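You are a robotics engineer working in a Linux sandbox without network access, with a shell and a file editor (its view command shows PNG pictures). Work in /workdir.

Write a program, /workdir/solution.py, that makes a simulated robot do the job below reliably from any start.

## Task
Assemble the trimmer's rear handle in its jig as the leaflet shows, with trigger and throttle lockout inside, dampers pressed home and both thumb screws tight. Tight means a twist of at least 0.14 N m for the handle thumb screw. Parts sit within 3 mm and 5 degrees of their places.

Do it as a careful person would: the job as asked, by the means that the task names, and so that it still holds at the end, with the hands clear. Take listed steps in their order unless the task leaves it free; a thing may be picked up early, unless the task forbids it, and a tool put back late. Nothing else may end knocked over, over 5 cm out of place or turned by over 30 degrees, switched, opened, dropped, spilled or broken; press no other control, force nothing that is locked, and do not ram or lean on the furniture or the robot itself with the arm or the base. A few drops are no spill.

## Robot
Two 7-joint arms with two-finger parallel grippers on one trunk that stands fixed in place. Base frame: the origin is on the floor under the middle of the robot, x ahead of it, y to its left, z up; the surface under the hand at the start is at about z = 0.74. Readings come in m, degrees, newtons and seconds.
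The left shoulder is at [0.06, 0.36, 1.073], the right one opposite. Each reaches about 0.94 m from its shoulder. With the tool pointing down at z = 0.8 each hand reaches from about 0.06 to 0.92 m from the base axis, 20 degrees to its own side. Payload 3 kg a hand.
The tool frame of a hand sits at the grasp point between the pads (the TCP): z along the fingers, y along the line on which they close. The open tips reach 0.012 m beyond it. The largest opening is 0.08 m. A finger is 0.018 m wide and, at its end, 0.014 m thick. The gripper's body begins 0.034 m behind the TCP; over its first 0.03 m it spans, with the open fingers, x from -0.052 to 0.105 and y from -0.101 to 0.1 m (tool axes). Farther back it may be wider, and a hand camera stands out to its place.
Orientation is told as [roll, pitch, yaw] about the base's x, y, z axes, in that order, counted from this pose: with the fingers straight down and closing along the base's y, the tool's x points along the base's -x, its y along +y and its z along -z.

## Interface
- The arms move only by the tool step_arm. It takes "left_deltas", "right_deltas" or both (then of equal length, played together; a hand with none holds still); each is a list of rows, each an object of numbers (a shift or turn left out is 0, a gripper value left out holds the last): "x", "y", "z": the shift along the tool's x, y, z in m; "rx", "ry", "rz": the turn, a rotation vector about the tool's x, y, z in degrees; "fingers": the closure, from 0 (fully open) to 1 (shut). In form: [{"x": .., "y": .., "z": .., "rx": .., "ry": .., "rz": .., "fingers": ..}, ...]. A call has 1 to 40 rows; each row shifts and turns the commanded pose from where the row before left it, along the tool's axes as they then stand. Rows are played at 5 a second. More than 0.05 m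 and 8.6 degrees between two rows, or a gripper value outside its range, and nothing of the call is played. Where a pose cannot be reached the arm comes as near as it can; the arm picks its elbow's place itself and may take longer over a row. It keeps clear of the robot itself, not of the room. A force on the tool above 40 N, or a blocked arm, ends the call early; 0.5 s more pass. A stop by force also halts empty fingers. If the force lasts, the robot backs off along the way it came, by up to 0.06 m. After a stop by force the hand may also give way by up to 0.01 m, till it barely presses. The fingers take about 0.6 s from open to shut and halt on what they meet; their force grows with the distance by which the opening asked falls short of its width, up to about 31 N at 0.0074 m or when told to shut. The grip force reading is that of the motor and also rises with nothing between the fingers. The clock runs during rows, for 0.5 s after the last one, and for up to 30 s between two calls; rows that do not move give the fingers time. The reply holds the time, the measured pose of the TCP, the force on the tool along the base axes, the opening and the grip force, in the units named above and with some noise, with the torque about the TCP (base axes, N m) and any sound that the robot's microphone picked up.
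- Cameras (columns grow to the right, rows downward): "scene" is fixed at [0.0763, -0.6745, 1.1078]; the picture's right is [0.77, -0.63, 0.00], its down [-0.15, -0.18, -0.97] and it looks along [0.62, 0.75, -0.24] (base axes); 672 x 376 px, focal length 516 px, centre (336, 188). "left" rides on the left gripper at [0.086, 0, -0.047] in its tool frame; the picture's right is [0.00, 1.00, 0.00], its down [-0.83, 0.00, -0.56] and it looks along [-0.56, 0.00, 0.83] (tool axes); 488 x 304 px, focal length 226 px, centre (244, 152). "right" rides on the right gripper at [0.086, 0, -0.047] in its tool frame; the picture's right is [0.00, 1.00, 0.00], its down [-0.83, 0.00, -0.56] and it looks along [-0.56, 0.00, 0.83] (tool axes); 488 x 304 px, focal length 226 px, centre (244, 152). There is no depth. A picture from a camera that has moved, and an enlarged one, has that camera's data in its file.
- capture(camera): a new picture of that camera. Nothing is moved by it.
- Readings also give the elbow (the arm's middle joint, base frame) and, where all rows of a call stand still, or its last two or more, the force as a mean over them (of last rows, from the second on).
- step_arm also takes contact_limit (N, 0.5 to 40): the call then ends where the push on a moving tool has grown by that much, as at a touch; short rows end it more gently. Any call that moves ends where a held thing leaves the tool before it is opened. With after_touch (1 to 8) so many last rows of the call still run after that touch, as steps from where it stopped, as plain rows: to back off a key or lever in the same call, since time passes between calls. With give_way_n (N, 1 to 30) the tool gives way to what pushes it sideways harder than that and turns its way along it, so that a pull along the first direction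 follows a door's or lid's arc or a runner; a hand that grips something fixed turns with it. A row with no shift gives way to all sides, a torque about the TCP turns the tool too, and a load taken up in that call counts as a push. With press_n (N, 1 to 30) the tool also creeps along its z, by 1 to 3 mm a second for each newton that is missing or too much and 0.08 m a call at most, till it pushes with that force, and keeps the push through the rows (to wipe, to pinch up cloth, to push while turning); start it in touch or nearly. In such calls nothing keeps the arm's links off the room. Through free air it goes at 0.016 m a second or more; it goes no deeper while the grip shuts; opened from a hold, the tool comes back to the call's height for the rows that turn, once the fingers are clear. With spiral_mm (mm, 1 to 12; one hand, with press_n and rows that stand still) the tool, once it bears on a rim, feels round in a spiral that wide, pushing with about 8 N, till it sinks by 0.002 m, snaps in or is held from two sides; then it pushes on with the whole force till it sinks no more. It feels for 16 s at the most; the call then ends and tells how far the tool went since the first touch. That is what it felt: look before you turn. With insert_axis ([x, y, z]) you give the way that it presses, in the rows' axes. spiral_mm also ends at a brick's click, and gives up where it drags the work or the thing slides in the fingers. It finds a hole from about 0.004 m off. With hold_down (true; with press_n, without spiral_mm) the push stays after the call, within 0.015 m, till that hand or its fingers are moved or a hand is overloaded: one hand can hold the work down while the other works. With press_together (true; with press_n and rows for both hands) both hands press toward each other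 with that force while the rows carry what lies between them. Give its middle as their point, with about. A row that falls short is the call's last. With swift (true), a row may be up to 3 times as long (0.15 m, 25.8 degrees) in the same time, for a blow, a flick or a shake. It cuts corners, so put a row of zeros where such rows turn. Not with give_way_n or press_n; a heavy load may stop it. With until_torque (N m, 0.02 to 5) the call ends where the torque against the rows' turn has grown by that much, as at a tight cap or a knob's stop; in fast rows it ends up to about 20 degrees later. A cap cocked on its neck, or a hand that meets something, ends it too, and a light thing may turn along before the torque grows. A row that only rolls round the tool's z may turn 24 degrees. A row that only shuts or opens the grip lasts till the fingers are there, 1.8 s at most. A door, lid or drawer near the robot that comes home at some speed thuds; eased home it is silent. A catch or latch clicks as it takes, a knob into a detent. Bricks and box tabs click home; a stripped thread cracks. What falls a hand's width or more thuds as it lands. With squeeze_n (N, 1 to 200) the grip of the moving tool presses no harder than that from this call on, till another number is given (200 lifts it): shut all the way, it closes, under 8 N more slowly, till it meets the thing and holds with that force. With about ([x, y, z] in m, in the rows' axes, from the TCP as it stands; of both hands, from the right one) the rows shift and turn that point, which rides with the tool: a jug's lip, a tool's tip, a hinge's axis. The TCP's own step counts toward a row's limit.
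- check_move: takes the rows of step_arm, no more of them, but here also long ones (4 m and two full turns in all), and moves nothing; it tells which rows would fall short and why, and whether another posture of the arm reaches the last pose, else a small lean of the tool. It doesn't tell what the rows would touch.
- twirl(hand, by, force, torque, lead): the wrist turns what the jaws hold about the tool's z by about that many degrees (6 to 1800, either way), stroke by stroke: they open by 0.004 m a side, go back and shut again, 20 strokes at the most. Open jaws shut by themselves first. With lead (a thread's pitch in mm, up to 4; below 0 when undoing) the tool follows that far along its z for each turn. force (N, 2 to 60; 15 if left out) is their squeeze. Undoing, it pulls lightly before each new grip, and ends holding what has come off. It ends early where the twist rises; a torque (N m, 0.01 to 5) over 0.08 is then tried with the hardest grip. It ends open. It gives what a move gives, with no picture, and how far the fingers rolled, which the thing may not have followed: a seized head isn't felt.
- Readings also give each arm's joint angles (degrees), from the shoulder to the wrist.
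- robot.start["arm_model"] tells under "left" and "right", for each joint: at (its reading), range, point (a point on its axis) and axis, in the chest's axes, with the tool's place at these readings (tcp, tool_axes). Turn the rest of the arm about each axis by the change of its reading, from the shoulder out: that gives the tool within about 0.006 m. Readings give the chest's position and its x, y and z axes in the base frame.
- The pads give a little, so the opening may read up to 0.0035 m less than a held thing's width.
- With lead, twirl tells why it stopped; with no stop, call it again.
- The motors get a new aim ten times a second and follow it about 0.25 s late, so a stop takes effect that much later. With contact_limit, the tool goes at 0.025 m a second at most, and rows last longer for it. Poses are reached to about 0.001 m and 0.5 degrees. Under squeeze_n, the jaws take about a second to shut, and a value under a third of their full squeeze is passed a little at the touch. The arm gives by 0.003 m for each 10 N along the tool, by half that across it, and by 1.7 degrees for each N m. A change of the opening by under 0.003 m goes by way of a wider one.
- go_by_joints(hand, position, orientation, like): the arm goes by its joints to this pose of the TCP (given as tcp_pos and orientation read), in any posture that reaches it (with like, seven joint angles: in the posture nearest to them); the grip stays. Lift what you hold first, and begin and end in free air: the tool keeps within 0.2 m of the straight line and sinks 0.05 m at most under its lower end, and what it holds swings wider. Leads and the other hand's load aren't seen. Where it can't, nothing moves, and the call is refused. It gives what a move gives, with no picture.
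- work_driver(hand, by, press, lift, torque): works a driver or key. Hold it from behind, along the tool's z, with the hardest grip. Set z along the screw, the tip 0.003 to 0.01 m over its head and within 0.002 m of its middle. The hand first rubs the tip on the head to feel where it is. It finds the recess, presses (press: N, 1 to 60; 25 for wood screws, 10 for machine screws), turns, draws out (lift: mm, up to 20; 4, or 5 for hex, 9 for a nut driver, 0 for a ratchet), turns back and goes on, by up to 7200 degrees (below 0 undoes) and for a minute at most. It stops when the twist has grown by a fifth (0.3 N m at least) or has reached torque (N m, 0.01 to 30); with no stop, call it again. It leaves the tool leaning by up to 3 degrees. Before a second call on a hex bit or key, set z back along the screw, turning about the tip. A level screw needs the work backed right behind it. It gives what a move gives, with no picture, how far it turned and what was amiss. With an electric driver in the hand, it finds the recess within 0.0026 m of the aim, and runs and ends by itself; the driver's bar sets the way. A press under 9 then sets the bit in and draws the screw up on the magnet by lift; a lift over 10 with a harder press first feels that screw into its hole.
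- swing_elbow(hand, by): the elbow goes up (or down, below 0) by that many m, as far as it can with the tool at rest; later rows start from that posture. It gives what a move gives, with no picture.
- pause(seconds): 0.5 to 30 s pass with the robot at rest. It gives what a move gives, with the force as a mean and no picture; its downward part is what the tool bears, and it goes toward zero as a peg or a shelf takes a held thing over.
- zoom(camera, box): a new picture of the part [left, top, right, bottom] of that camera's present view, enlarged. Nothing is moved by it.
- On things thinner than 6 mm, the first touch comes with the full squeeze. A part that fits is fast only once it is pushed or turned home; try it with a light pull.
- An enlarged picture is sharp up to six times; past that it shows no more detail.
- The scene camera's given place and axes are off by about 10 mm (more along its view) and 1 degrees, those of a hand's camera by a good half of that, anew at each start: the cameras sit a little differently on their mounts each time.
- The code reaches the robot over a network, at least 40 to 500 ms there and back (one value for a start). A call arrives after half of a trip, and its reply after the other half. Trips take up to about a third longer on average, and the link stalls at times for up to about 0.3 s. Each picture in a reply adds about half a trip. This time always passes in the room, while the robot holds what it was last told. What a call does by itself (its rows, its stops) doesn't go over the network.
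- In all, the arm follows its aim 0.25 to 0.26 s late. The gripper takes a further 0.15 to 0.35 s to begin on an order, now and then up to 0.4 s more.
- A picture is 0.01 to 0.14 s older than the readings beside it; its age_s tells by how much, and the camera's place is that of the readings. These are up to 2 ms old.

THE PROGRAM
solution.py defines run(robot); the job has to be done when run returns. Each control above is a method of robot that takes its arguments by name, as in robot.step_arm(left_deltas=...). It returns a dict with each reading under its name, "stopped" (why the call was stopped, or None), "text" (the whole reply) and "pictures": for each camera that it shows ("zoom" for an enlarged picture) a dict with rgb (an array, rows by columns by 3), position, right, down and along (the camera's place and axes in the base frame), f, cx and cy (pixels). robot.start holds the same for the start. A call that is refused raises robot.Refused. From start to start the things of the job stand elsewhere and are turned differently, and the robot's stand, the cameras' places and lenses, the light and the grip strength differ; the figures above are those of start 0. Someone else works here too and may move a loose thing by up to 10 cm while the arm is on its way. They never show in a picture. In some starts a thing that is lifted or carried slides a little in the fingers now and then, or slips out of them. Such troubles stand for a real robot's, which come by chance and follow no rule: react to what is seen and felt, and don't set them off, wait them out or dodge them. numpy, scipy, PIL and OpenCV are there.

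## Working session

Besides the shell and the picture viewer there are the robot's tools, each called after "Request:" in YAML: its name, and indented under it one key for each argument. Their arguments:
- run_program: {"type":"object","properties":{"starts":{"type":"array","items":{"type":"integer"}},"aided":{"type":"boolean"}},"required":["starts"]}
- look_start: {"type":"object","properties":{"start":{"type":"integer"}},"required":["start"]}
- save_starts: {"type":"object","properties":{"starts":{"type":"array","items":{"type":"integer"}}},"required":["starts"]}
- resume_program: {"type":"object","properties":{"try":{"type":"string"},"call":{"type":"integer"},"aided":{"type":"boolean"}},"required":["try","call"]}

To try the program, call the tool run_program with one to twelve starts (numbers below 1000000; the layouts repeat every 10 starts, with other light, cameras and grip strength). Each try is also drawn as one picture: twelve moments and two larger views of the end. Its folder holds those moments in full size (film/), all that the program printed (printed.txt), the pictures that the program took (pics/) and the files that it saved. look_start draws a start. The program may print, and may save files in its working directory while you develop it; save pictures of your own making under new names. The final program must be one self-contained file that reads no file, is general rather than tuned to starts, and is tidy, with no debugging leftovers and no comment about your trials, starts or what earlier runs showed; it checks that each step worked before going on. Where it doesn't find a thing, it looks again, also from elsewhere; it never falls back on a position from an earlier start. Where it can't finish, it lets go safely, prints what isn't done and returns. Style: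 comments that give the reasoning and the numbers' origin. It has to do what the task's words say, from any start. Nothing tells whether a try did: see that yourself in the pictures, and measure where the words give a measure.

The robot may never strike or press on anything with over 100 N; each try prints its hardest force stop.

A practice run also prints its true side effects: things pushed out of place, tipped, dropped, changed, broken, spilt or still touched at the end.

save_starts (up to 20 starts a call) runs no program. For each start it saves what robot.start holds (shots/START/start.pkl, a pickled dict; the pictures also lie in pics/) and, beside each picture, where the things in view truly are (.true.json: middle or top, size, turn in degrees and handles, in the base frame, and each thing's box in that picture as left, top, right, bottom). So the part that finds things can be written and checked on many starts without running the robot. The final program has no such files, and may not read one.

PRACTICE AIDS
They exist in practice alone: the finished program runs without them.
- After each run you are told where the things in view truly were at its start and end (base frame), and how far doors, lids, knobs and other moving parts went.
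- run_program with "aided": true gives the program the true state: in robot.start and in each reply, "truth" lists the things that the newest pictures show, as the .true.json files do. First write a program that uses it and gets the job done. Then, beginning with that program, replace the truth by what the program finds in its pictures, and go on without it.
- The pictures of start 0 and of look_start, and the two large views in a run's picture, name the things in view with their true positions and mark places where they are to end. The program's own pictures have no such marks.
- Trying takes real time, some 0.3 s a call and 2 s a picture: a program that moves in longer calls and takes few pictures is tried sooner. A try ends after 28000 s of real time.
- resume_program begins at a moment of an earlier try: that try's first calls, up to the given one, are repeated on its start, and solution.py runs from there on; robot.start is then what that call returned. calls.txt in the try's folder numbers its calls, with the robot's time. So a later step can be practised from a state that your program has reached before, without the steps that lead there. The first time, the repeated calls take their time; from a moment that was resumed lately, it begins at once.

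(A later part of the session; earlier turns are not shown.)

```bash
cd /workdir; ls; ls runs; head -c 6000 runs/009_start7/printed.txt; echo; cat solution.py
```

```text
dev
pics
runs
shots
solution.py
start0
tab.py
002_start1
003_start0
004_start0
005_start0
006_start7
007_start7
008_start7
009_start7
arr [-0.5  0.   0.7] [0.0, 0.1, 0.0] [0.7, -0.5, -0.3] None 6.5
zero [-0.1  1.2  0.7] [0.0, 0.0, 0.0] [0.0, -0.2, -0.6] [-0.03, 0.08, 0.01] 8.1
zero [-0.2  1.2  0.5] [0.0, 0.0, 0.0] [-0.3, -0.4, -1.4] [0.08, 0.24, -0.09] 9.0
corr [0.2 0.2 0.7] [0.0, 0.0, 0.0] [-0.1, -0.4, -0.1] None 9.8
corr [-0.8  0.2 -0.9] [0.0, 0.0, 0.0] [0.0, 0.5, -0.3] None 10.7
corr [0.4 0.3 0.7] [0.0, 0.0, 0.0] [1.2, -0.9, 0.0] None 11.6
corr [0.3 0.3 0.6] [0.0, 0.0, 0.0] [0.0, -0.2, -0.6] None 12.5
corr [-0.3 -1.2 -0.6] [0.0, 0.0, 0.0] [-0.2, 0.0, -0.3] None 13.3
dx.3 [-0.2 -1.1 -0.5] [0.0, 0.0, 0.0] [-0.4, 0.2, 0.6] None 14.2
dx.3 [-0.2 -1.1 -0.5] [0.0, 0.0, 0.0] [0.8, -0.2, -0.5] None 15.1
dx.3 [-0.7  0.1 -0.5] [0.0, 0.0, 0.0] [-0.4, -0.4, -1.0] None 15.9
dx.3 [-1.3 -0.7 -0.4] [0.0, 0.0, 0.0] [0.5, -0.2, 0.6] None 16.8
dz3 [-1.4 -0.4 -2.7] [0.0, 0.0, 0.0] [0.2, -0.2, -0.2] None 17.7
dz3 [-1.1 -0.3 -5.8] [0.0, 0.0, 0.0] [0.5, -0.2, 0.9] None 18.6
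dz3 [-1.5 -0.2 -8.9] [0.0, 0.0, 0.0] [-1.0, 0.0, -0.6] None 19.5
dz-3 [-1.3 -0.4 -5.4] [0.0, 0.0, 0.0] [0.1, 0.1, 0.3] None 20.3
dz-3 [-1.4 -0.5 -3. ] [0.0, 0.0, 0.0] [0.4, -0.4, 0.0] None 21.2
dz-3 [-1.3 -0.3  0.6] [0.0, 0.0, 0.0] [0.0, 0.4, 0.3] None 22.1
arr [ 0.2  0.5 -0.1] [0.1, -0.2, 30.0] [0.5, -0.1, -0.7] None 26.0
zero [0.2 0.3 0.2] [0.0, -0.3, 30.0] [0.1, 0.5, -0.5] [0.07, 0.02, 0.05] 26.9
zero [0.2 0.3 0.2] [0.0, -0.3, 30.0] [-0.6, -0.3, -0.5] [-0.14, 0.0, -0.18] 27.8
corr [0.2 0.3 0.2] [0.0, -0.3, 30.0] [0.0, -0.5, -0.3] None 28.7
corr [ 0.8 -0.7 -0.2] [-0.4, 0.2, 30.0] [-0.6, -1.1, 0.0] None 29.6
corr [0.1 0.5 0.2] [0.1, 0.2, 30.0] [0.2, 0.1, -0.8] None 30.4
corr [ 0.   0.3 -1. ] [0.0, -0.3, 30.0] [1.3, 0.0, 0.3] None 31.3
corr [0.3 0.4 1.1] [0.1, 0.2, 30.0] [-0.6, -0.3, -0.9] None 32.2
dx.3 [0.3 0.3 0.8] [0.1, 0.2, 30.0] [-0.7, 0.8, 0.2] None 33.0
dx.3 [0.3 0.3 0.8] [0.1, 0.2, 30.0] [0.2, -0.2, 0.2] None 33.9
dx.3 [-0.9 -0.3  0.7] [0.1, 0.2, 30.0] [0.4, -0.5, 0.1] None 34.8
dx.3 [-0.8 -0.2  0.9] [0.1, 0.2, 30.0] [0.0, -0.7, 0.3] None 35.7
dz3 [-0.9  0.1 -2.5] [0.1, 0.2, 30.0] [-0.5, -0.2, 1.3] None 36.5
dz3 [-0.7 -0.3 -5.3] [0.1, 0.2, 30.0] [-0.1, -0.7, -0.7] None 37.5
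dz3 [-0.6 -0.2 -8.9] [0.1, 0.2, 30.0] [0.2, -0.3, 0.4] None 38.4
dz-3 [-0.6 -0.3 -5.6] [0.1, 0.2, 30.0] [-0.5, -0.3, -1.2] None 39.3
dz-3 [-0.6 -0.2 -2.7] [0.1, 0.2, 30.0] [0.0, -0.3, -0.1] None 40.2
dz-3 [-0.6 -0.5  0.1] [0.1, 0.2, 30.0] [-1.0, 0.2, 0.6] None 41.1
pre [-0.5  0.  15.3] [0.0, 0.1, 0.4] [0.2, -0.1, 0.0] None 45.4
STOPPED stopped in row 10 (right hand): the force on the tool changed by as much as was asked; the commanded pose now lies on the row's line, as far along as the tool got
touch [-0.6  0.5  0.4] [0.0, 0.1, 0.4] [0.6, 0.0, -0.2] None 48.0
time_s: 48.0
left_tcp_pos: [0.4494, 0.3505, 0.9998]
left_orientation: [0.0, 0.0, 0.0]
left_ft_force: [0.5, 0.1, 0.0]
left_ft_torque: [-0.01, 0.02, 0.02]
left_opening: 0.0799
left_grasp_force: 0.0
left_joint angles: [14.2, -22.6, -13.1, 153.0, -6.6, 49.2, 6.4]
left_elbow: [0.0176, 0.3915, 1.3949]
right_tcp_pos: [0.6394, -0.0995, 0.7524]
right_orientation: [0.0, 0.1, 0.4]
right_ft_force: [0.6, 0.0, -0.2]
right_ft_torque: [-0.01, 0.0, -0.04]
right_opening: 0.0
right_grasp_force: 20.5
right_joint angles: [18.4, 43.9, 5.8, 105.0, -7.6, 31.6, 28.6]
right_elbow: [0.3207, -0.2639, 1.2429]
right joints allow a turn about the tool's z of: [130.0, -270.0]
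chest position: [0.0, 0.0, 1.073]
chest axes: [[1.0, 0.0, 0.0], [0.0, 1.0, 0.0], [0.0, 0.0, 1.0]]
stopped in row 10 (right hand): the force on the tool changed by as much as was asked; the commanded pose now lies on the row's line, as far along as the tool got
zero [-0.5  0.5  0.4] [0.0, 0.0, 0.4] [0.5, 0.3, -0.1] [-0.12, 0.07, -0.08] 49.1
+2 [-0.5  0.6  0.4] [0.0, 0.0, 0.3] [-1.0, -2.8, 3.8] None 49.9
+2 [-0.5  0.6  0.4] [0.0, 0.0, 0.4] [-4.1, -2.4, 8.5] None 50.8
zero [-0.5  0.6  0.4] [0.0, 0.0, 0.4] [-3.3, -1.9, 9.0] [-3.94, -1.87, 8.56] 51.9
-6 [-0.2  0.5  2.2] [0.0, 0.1, 0.4] [-0.2, -0.6, 0.4] None 52.7
press [-0.2  0.5  0.4] [0.0, 0.0, 0.4] [-8.7, -4.4, 18.8] [-8.25, -4.08, 17.95] 55.4
['time_s: 55.4', "right joints allow a turn about the tool's z of: [130.0, -270.0]"]
zero [-0.2  0.5  0.4] [0.0, 0.0, 0.4] [-8.2, -4.2, 19.2] [-8.97, -4.5, 18.97] 56.5
-30 [-1.1  0.3 20.8] [0.0, 0.1, 0.4] [0.3, -0.4, -0.5] None 57.4

import numpy as np, pickle, json
from scipy.spatial.transform import Rotation as Rot
from PIL import Image
R0=np.diag([-1.,1.,-1.])
def rot(o): return Rot.from_euler('xyz',o,degrees=True).as_matrix()@R0
def ori(R): return Rot.from_matrix(R@R0).as_euler('xyz',degrees=True)
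class Rob:
    def __init__(s,robot):
        s.r=robot; s.last=robot.start; s.n=0
    def pose(s,h): return np.array(s.last[h+'_tcp_pos'],float), rot(s.last[h+'_orientation'])
    def rows(s,p0,Ra,p1,Rb,step=0.045,ang=8.0):
        rv=Rot.from_matrix(Ra.T@Rb).as_rotvec(degrees=True)
        n=max(1,int(np.ceil(np.linalg.norm(p1-p0)/step)),int(np.ceil(np.linalg.norm(rv)/ang)))
        out=[];R=Ra
        for i in range(n):
            d=R.T@(p1-p0)/n
            out.append(dict(x=d[0],y=d[1],z=d[2],rx=rv[0]/n,ry=rv[1]/n,rz=rv[2]/n))
            R=R@Rot.from_rotvec(rv/n,degrees=True).as_matrix()
        return [{k:float(v) for k,v in r.items()} for r in out]
    def step(s,h,rows,**kw):
        s.last=s.r.step_arm(**{h+'_deltas':rows},**kw)
        if s.last['stopped']: print('STOPPED',s.last['stopped'])
        return s.last
    def move(s,h,p,o,step=0.045,fingers=None,**kw):
        p0,Ra=s.pose(h)
        rows=s.rows(p0,Ra,np.array(p,float),rot(o),step)
        if fingers is not None: rows[0]['fingers']=fingers
        for i in range(0,len(rows),40): s.step(h,rows[i:i+40],**kw)
        print('move',h,np.round(p,4),o,'->',s.last[h+'_tcp_pos'],s.last[h+'_orientation'],s.last[h+'_ft_force'],s.last['time_s'])
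        return s.last
    def save(s,name,pic):
        Image.fromarray(pic['rgb']).save(name+'.png')
        json.dump({k:(np.asarray(v).tolist()) for k,v in pic.items() if k!='rgb'},open(name+'.json','w'))
    def cap(s,cam,name=None):
        r=s.r.capture(camera=cam); p=r['pictures'][cam]
        if name: s.save(name,p)
        return p
    def zoom(s,cam,box,name=None):
        r=s.r.zoom(camera=cam,box=[int(b) for b in box]); p=r['pictures']['zoom']
        if name: s.save(name,p)
        return p
    def mosaic(s,cam,name,box,Z,rot180=True):
        l,t,r,bt=box; w=488//Z; h=304//Z
        nx=int(np.ceil((r-l)/w)); ny=int(np.ceil((bt-t)/h))
        W=Image.new('RGB',(488*nx,304*ny))
        for i in range(ny):
            for j in range(nx):
                z=s.zoom(cam,[l+j*w,t+i*h,l+j*w+w,t+i*h+h])
                if i==0 and j==0: z0=z
                W.paste(Image.fromarray(z['rgb']),(j*488,i*304))
        json.dump({k:(np.asarray(v).tolist()) for k,v in z0.items() if k!='rgb'},open(name+'.json','w'))
        W.save(name+'.png')
        if rot180: W.rotate(180).save(name+'_r.png')
    def view(s,h,name,box,Z):
        s.r.pause(seconds=0.5)
        s.last=s.r.pause(seconds=0.5)
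        s.mosaic(h,name,box,Z,False)
        d=json.load(open(name+'.json'))
        d['tcp']=s.last[h+'_tcp_pos']; d['ori']=s.last[h+'_orientation']; d['joints']=s.last[h+'_joint angles']
        json.dump(d,open(name+'.json','w'))
    def lookat(s,h,P,yaw,pitch,dist,Z,name,up=0.1):
        R=Rot.from_euler('z',yaw,degrees=True).as_matrix()@rot([0,pitch,0])
        al=R@np.array([-0.56,0,0.83]); dn=R@np.array([-0.83,0,-0.56])
        v=al-up*dn; v/=np.linalg.norm(v)
        p=np.array(P)-v*dist-R@np.array([0.086,0,-0.047])
        if p[2]<0.80: p=p-v*(p[2]-0.80)/v[2]
        s.move(h,p,[float(a) for a in ori(R)])
        s.last=s.r.pause(seconds=0.7)
        p,R=s.pose(h); c=p+R@np.array([0.086,0,-0.047])
        q=R.T@(np.array(P)-c); w=q@[-0.56,0,0.83]
        u=244+226.3*q[1]/w-6; v=152+226.3*(q@[-0.83,0,-0.56])/w-6
        W,H={2:(244,152),3:(183,114),4:(122,76)}[Z]
        l=int(np.clip(u-W/2,0,488-W)); t=int(np.clip(v-H/2,0,304-H))
        return s.zoom(h,[l,t,l+W,t+H],name)
def run(robot):
    b=Rob(robot); h='right'
    def show(tag,P=None):
        r=b.last; print(tag, np.round((np.array(r[h+'_tcp_pos'])-P)*1000,1), r[h+'_orientation'], r[h+'_ft_force'], r.get(h+'_mean force'), r['time_s'])
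    import io,contextlib
    def mv(*a,**k):
        with contextlib.redirect_stdout(io.StringIO()): b.move(*a,**k)
    mv('left',[0.45,0.35,1.0],[0,0,0])
    for P,o in (([0.64,-0.10,0.80],[0,0,0]),([0.835,-0.2,0.82],[0,0,30])):
        P=np.array(P)
        mv(h,P+[-0.03,0,0.06],o); mv(h,P,o); show('arr',P)
        for i in range(2): b.step(h,[dict(x=0)]); show('zero',P)
        for i in range(5): mv(h,P,o); show('corr',P)
        for i in range(4): b.step(h,[dict(x=0.0003)]); show('dx.3',P)
        for i in range(3): b.step(h,[dict(z=0.003)]); show('dz3',P)
        for i in range(3): b.step(h,[dict(z=-0.003)]); show('dz-3',P)
        mv(h,P+[-0.03,0,0.06],o)
    P=np.array([0.64,-0.10,0.752]); mv(h,P+[0,0,0.08],[0,0,0]); mv(h,P+[0,0,0.015],[0,0,0],fingers=1.0); show('pre',P)
    b.step(h,[dict(z=0.002)]*12,contact_limit=3); show('touch',P); print(b.last['text'])
    b.step(h,[dict(x=0)]*2); show('zero',P)
    b.step(h,[dict(z=0.002)]); show('+2',P)
    b.step(h,[dict(z=0.002)]); show('+2',P)
    b.step(h,[dict(x=0)]*2); show('zero',P)
    b.step(h,[dict(z=-0.006)]); show('-6',P)
    b.step(h,[dict(x=0)]*10,press_n=20); show('press',P); print([l for l in b.last['text'].split('\n') if not l.startswith(('left_','right_','chest'))])
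    b.step(h,[dict(x=0)]*2); show('zero',P)
    b.step(h,[dict(z=-0.03)]); show('-30',P)
```

```bash
cd /workdir/dev; ls; cat base.py; cat geo.py; cat o3.py; cat sheet.py
```

```text
V7.pkl
ba.py
ba2.py
base.py
cal7.npy
geo.py
o1.py
o2.py
o3.py
o4.py
o5.py
sheet.py
sweep.npy
import numpy as np, pickle, json
from scipy.spatial.transform import Rotation as Rot
from PIL import Image
R0=np.diag([-1.,1.,-1.])
def rot(o): return Rot.from_euler('xyz',o,degrees=True).as_matrix()@R0
def ori(R): return Rot.from_matrix(R@R0).as_euler('xyz',degrees=True)
class Rob:
    def __init__(s,robot):
        s.r=robot; s.last=robot.start; s.n=0
    def pose(s,h): return np.array(s.last[h+'_tcp_pos'],float), rot(s.last[h+'_orientation'])
    def rows(s,p0,Ra,p1,Rb,step=0.045,ang=8.0):
        rv=Rot.from_matrix(Ra.T@Rb).as_rotvec(degrees=True)
        n=max(1,int(np.ceil(np.linalg.norm(p1-p0)/step)),int(np.ceil(np.linalg.norm(rv)/ang)))
        out=[];R=Ra
        for i in range(n):
            d=R.T@(p1-p0)/n
            out.append(dict(x=d[0],y=d[1],z=d[2],rx=rv[0]/n,ry=rv[1]/n,rz=rv[2]/n))
            R=R@Rot.from_rotvec(rv/n,degrees=True).as_matrix()
        return [{k:float(v) for k,v in r.items()} for r in out]
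    def step(s,h,rows,**kw):
        s.last=s.r.step_arm(**{h+'_deltas':rows},**kw)
        if s.last['stopped']: print('STOPPED',s.last['stopped'])
        return s.last
    def move(s,h,p,o,step=0.045,fingers=None,**kw):
        p0,Ra=s.pose(h)
        rows=s.rows(p0,Ra,np.array(p,float),rot(o),step)
        if fingers is not None: rows[0]['fingers']=fingers
        for i in range(0,len(rows),40): s.step(h,rows[i:i+40],**kw)
        print('move',h,np.round(p,4),o,'->',s.last[h+'_tcp_pos'],s.last[h+'_orientation'],s.last[h+'_ft_force'],s.last['time_s'])
        return s.last
    def save(s,name,pic):
        Image.fromarray(pic['rgb']).save(name+'.png')
        json.dump({k:(np.asarray(v).tolist()) for k,v in pic.items() if k!='rgb'},open(name+'.json','w'))
    def cap(s,cam,name=None):
        r=s.r.capture(camera=cam); p=r['pictures'][cam]
        if name: s.save(name,p)
        return p
    def zoom(s,cam,box,name=None):
        r=s.r.zoom(camera=cam,box=[int(b) for b in box]); p=r['pictures']['zoom']
        if name: s.save(name,p)
        return p
    def mosaic(s,cam,name,box,Z,rot180=True):
        l,t,r,bt=box; w=488//Z; h=304//Z
        nx=int(np.ceil((r-l)/w)); ny=int(np.ceil((bt-t)/h))
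        W=Image.new('RGB',(488*nx,304*ny))
        for i in range(ny):
            for j in range(nx):
                z=s.zoom(cam,[l+j*w,t+i*h,l+j*w+w,t+i*h+h])
                if i==0 and j==0: z0=z
                W.paste(Image.fromarray(z['rgb']),(j*488,i*304))
        json.dump({k:(np.asarray(v).tolist()) for k,v in z0.items() if k!='rgb'},open(name+'.json','w'))
        W.save(name+'.png')
        if rot180: W.rotate(180).save(name+'_r.png')
    def view(s,h,name,box,Z):
        s.r.pause(seconds=0.5)
        s.last=s.r.pause(seconds=0.5)
        s.mosaic(h,name,box,Z,False)
        d=json.load(open(name+'.json'))
        d['tcp']=s.last[h+'_tcp_pos']; d['ori']=s.last[h+'_orientation']; d['joints']=s.last[h+'_joint angles']
        json.dump(d,open(name+'.json','w'))
    def lookat(s,h,P,yaw,pitch,dist,Z,name,up=0.1):
        R=Rot.from_euler('z',yaw,degrees=True).as_matrix()@rot([0,pitch,0])
        al=R@np.array([-0.56,0,0.83]); dn=R@np.array([-0.83,0,-0.56])
        v=al-up*dn; v/=np.linalg.norm(v)
        p=np.array(P)-v*dist-R@np.array([0.086,0,-0.047])
        if p[2]<0.80: p=p-v*(p[2]-0.80)/v[2]
        s.move(h,p,[float(a) for a in ori(R)])
        s.last=s.r.pause(seconds=0.7)
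        p,R=s.pose(h); c=p+R@np.array([0.086,0,-0.047])
        q=R.T@(np.array(P)-c); w=q@[-0.56,0,0.83]
        u=244+226.3*q[1]/w-6; v=152+226.3*(q@[-0.83,0,-0.56])/w-6
        W,H={2:(244,152),3:(183,114),4:(122,76)}[Z]
        l=int(np.clip(u-W/2,0,488-W)); t=int(np.clip(v-H/2,0,304-H))
        return s.zoom(h,[l,t,l+W,t+H],name)
import numpy as np, json, glob, cv2, os
from scipy.spatial.transform import Rotation as Rot
from PIL import Image
def load(path):
    d=json.load(open(path+'.json'))
    d={k:(np.array(v,float) if isinstance(v,list) else v) for k,v in d.items()}
    d['rgb']=np.array(Image.open(path+'.png').convert('RGB'))
    return d
def cam(p,cal=None):
    R=np.stack([p['right'],p['down'],p['along']],1); U,_,V=np.linalg.svd(R); R=U@V
    c=p['position']; f=p['f']
    if cal is not None:
        c=c+R@cal[:3]; R=R@Rot.from_rotvec(cal[3:6]).as_matrix()
        if len(cal)>6: f=f*(1+cal[6])
    return c,R,f
def proj(p,X,cal=None):
    c,R,f=cam(p,cal); q=(np.asarray(X)-c)@R
    return np.stack([p['cx']-0.5+f*q[...,0]/q[...,2],p['cy']-0.5+f*q[...,1]/q[...,2]],-1)
def back(p,uv,z,cal=None):
    c,R,f=cam(p,cal); uv=np.asarray(uv,float)
    d=np.stack([(uv[...,0]+0.5-p['cx'])/f,(uv[...,1]+0.5-p['cy'])/f,np.ones(uv.shape[:-1])],-1)@R.T
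    return c+d*((z-c[2])/d[...,2])[...,None]
def ortho(tiles,cx,cy,z,hx,hy,res,cal=None):
    # picture: up = +x, right = -y
    xs=cx+hx-(np.arange(int(round(2*hx/res)))+.5)*res; ys=cy+hy-(np.arange(int(round(2*hy/res)))+.5)*res
    X=np.stack(np.broadcast_arrays(xs[:,None],ys[None,:],z),-1)
    out=np.zeros(X.shape[:2]+(3,),np.uint8); idx=-np.ones(X.shape[:2],int)
    for i,t in enumerate(tiles):
        uv=proj(t,X,cal).astype(np.float32); H,W=t['rgb'].shape[:2]
        ok=(uv[...,0]>-1)&(uv[...,0]<W)&(uv[...,1]>-1)&(uv[...,1]<H)
        if not ok.any(): continue
        im=cv2.remap(t['rgb'],uv[...,0],uv[...,1],cv2.INTER_CUBIC,borderMode=cv2.BORDER_REPLICATE)
        out[ok]=im[ok]; idx[ok]=i
    return out,idx,X
def views(run):
    V=[]
    for f in sorted(glob.glob(run+'/pics/*_zoom.png')):
        t=load(f[:-4])
        if V and np.linalg.norm(V[-1][0]['position']-t['position'])<0.002 and np.linalg.norm(V[-1][0]['right']-t['right'])<0.02: V[-1].append(t)
        else: V.append([t])
    return V
def stitch(tiles):
    f=tiles[0]['f']; cx=max(t['cx'] for t in tiles); cy=max(t['cy'] for t in tiles)
    W=int(round(cx-min(t['cx'] for t in tiles)))+488; H=int(round(cy-min(t['cy'] for t in tiles)))+304
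    out=np.zeros((H,W,3),np.uint8)
    for t in tiles:
        dx,dy=cx-t['cx'],cy-t['cy']; ix,iy=int(round(dx)),int(round(dy))
        im=cv2.warpAffine(t['rgb'],np.array([[1,0,dx-ix],[0,1,dy-iy]]),(488,304),flags=cv2.INTER_CUBIC,borderMode=cv2.BORDER_REPLICATE)
        out[iy:iy+304,ix:ix+488]=im[:H-iy,:W-ix]
    d=dict(tiles[0]); d.update(rgb=out,cx=cx,cy=cy); return d
def homog(p,o,ex,ey,cal=None):
    c,R,f=cam(p,cal); K=np.array([[f,0,p['cx']-.5],[0,f,p['cy']-.5],[0,0,1]])
    return K@R.T@np.stack([ex,ey,np.asarray(o)-c],1)
def warp(p,cx,cy,z,hx,hy,res,cal=None,img=None):
    H=homog(p,[cx+hx-res/2,cy+hy-res/2,z],np.array([0,-res,0]),np.array([-res,0,0]),cal)
    size=(int(round(2*hy/res)),int(round(2*hx/res)))
    img=p['rgb'] if img is None else img
    return cv2.warpPerspective(img,H,size,flags=cv2.INTER_LINEAR|cv2.WARP_INVERSE_MAP), cv2.warpPerspective(np.ones(img.shape[:2],np.uint8),H,size,flags=cv2.INTER_NEAREST|cv2.WARP_INVERSE_MAP)
def grid(im,cx,cy,hx,hy,res,step=0.01,x0=0,y0=0):
    im=np.ascontiguousarray(im)
    for x in np.arange(np.ceil((cx-hx-x0)/step),(cx+hx-x0)/step)*step:
        r=int(round((cx+hx-x-x0)/res-.5)); im[min(r,im.shape[0]-1),::4]=(0,255,255); cv2.putText(im,f'{x*1000:.0f}',(2,r-3),0,0.5,(0,255,255),1)
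    for y in np.arange(np.ceil((cy-hy-y0)/step),(cy+hy-y0)/step)*step:
        c=int(round((cy+hy-y-y0)/res-.5)); im[::4,min(c,im.shape[1]-1)]=(0,255,255); cv2.putText(im,f'{-y*1000:.0f}',(c+2,14),0,0.5,(0,255,255),1)
    return im
def medortho(V,cx,cy,z,hx,hy,res,cal):
    A=[]
    for v in V:
        im,m=warp(v,cx,cy,z,hx,hy,res,cal); im=im.astype(np.float32); im[m==0]=np.nan; A.append(im)
    A=np.sort(np.array(A),0); n=(~np.isnan(A)).sum(0)
    return np.nan_to_num(np.take_along_axis(A,np.maximum(n-1,0)[None]//2,0)[0])
from geo import *
cal=np.load('cal7.npy'); R='../runs/007_start7/'
def L(n): return [load(f[:-4]) for f in sorted(glob.glob(R+n+'_?.png'))]
def focus(V,cx,cy,h,zs,res=0.0001):
    sc=[]
    for z in zs:
        G=[]
        for v in V:
            g=np.log(v['rgb'].astype(np.float32).mean(2)+10); im,m=warp(v,cx,cy,z,h,h,res,cal,g)
            im=cv2.GaussianBlur(im,(0,0),1.5); gm=np.hypot(cv2.Sobel(im,cv2.CV_32F,1,0),cv2.Sobel(im,cv2.CV_32F,0,1))
            G.append(np.sqrt(gm)*cv2.erode(m,np.ones((9,9))))
        sc.append((np.mean(G,0)**4).mean())
    return zs[np.argmax(sc)]
if __name__=='__main__':
  out=[]
  for n,x,y in [('pinA',0.805,-0.243),('pinB',0.799,-0.203),('pinC',0.782,-0.144),('pinD',0.773,-0.283),('pinE',0.726,-0.283),('dowel',0.719,-0.222),('pockS',0.805,-0.277),('pockG',0.75,-0.292)]:
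    V=L(n)
    z=focus(V,x,y,0.005 if n[1]!='o' or n[0]=='d' else 0.01,np.arange(0.770,0.779,0.00025) if n[:2]!='po' else np.arange(0.762,0.767,0.00025))
    h=0.006 if n[:2]!='po' else 0.016; res=h/240
    A=[warp(v,x,y,z,h,h,res,cal)[0].astype(float) for v in V]
    im=np.mean(A,0); im=(255*(im/im.max())**0.8).astype(np.uint8)
    im=grid(im,x,y,h,h,res,0.002 if h<0.01 else 0.005,0.769,-0.199); cv2.putText(im,f'{n} {z:.4f}',(30,470),0,0.7,(255,255,0),2)
    out.append(im)
  Image.fromarray(np.vstack([np.hstack(out[:4]),np.hstack(out[4:])])).save('../pics/a.png')
  out=[]
  for n,x,y,h in [('switch',0.594,-0.316,.018),('guide',0.604,-0.428,.018),('damper',0.661,-0.542,.012),('screw',0.675,-0.443,.014),('trig',0.641,-0.008,.036),('lock',0.734,0.069,.054)]:
    V=L(n)
    z=focus(V,x,y,h,np.arange(0.756,0.764,0.00025)+(0.015 if n=='screw' else 0),0.0002)
    res=h/320
    im=medortho(V,x,y,z,h,h,res,cal); im=(255*(im/im.max())**0.8).astype(np.uint8)
    im=grid(im,x,y,h,h,res,0.005 if h<0.02 else 0.01,x,y); cv2.putText(im,f'{n} {z:.4f}',(30,630),0,0.7,(255,255,0),2)
    out.append(im)
  Image.fromarray(np.vstack([np.hstack(out[:3]),np.hstack(out[3:])])).save('../pics/b.png')
import sys,glob
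from PIL import Image, ImageDraw
def sheet(files,out,cols=4,rot=True,size=(488,304)):
    W=Image.new('RGB',(size[0]*cols,size[1]*((len(files)+cols-1)//cols)))
    for k,f in enumerate(files):
        im=Image.open(f).convert('RGB')
        if im.size!=size: im=im.resize(size,Image.LANCZOS)
        if rot: im=im.rotate(180)
        ImageDraw.Draw(im).text((3,3),f.split('/')[-1],fill=(0,255,255))
        W.paste(im,((k%cols)*size[0],(k//cols)*size[1]))
    W.save(out)
if __name__=='__main__': sheet(sys.argv[2:],sys.argv[1])
```

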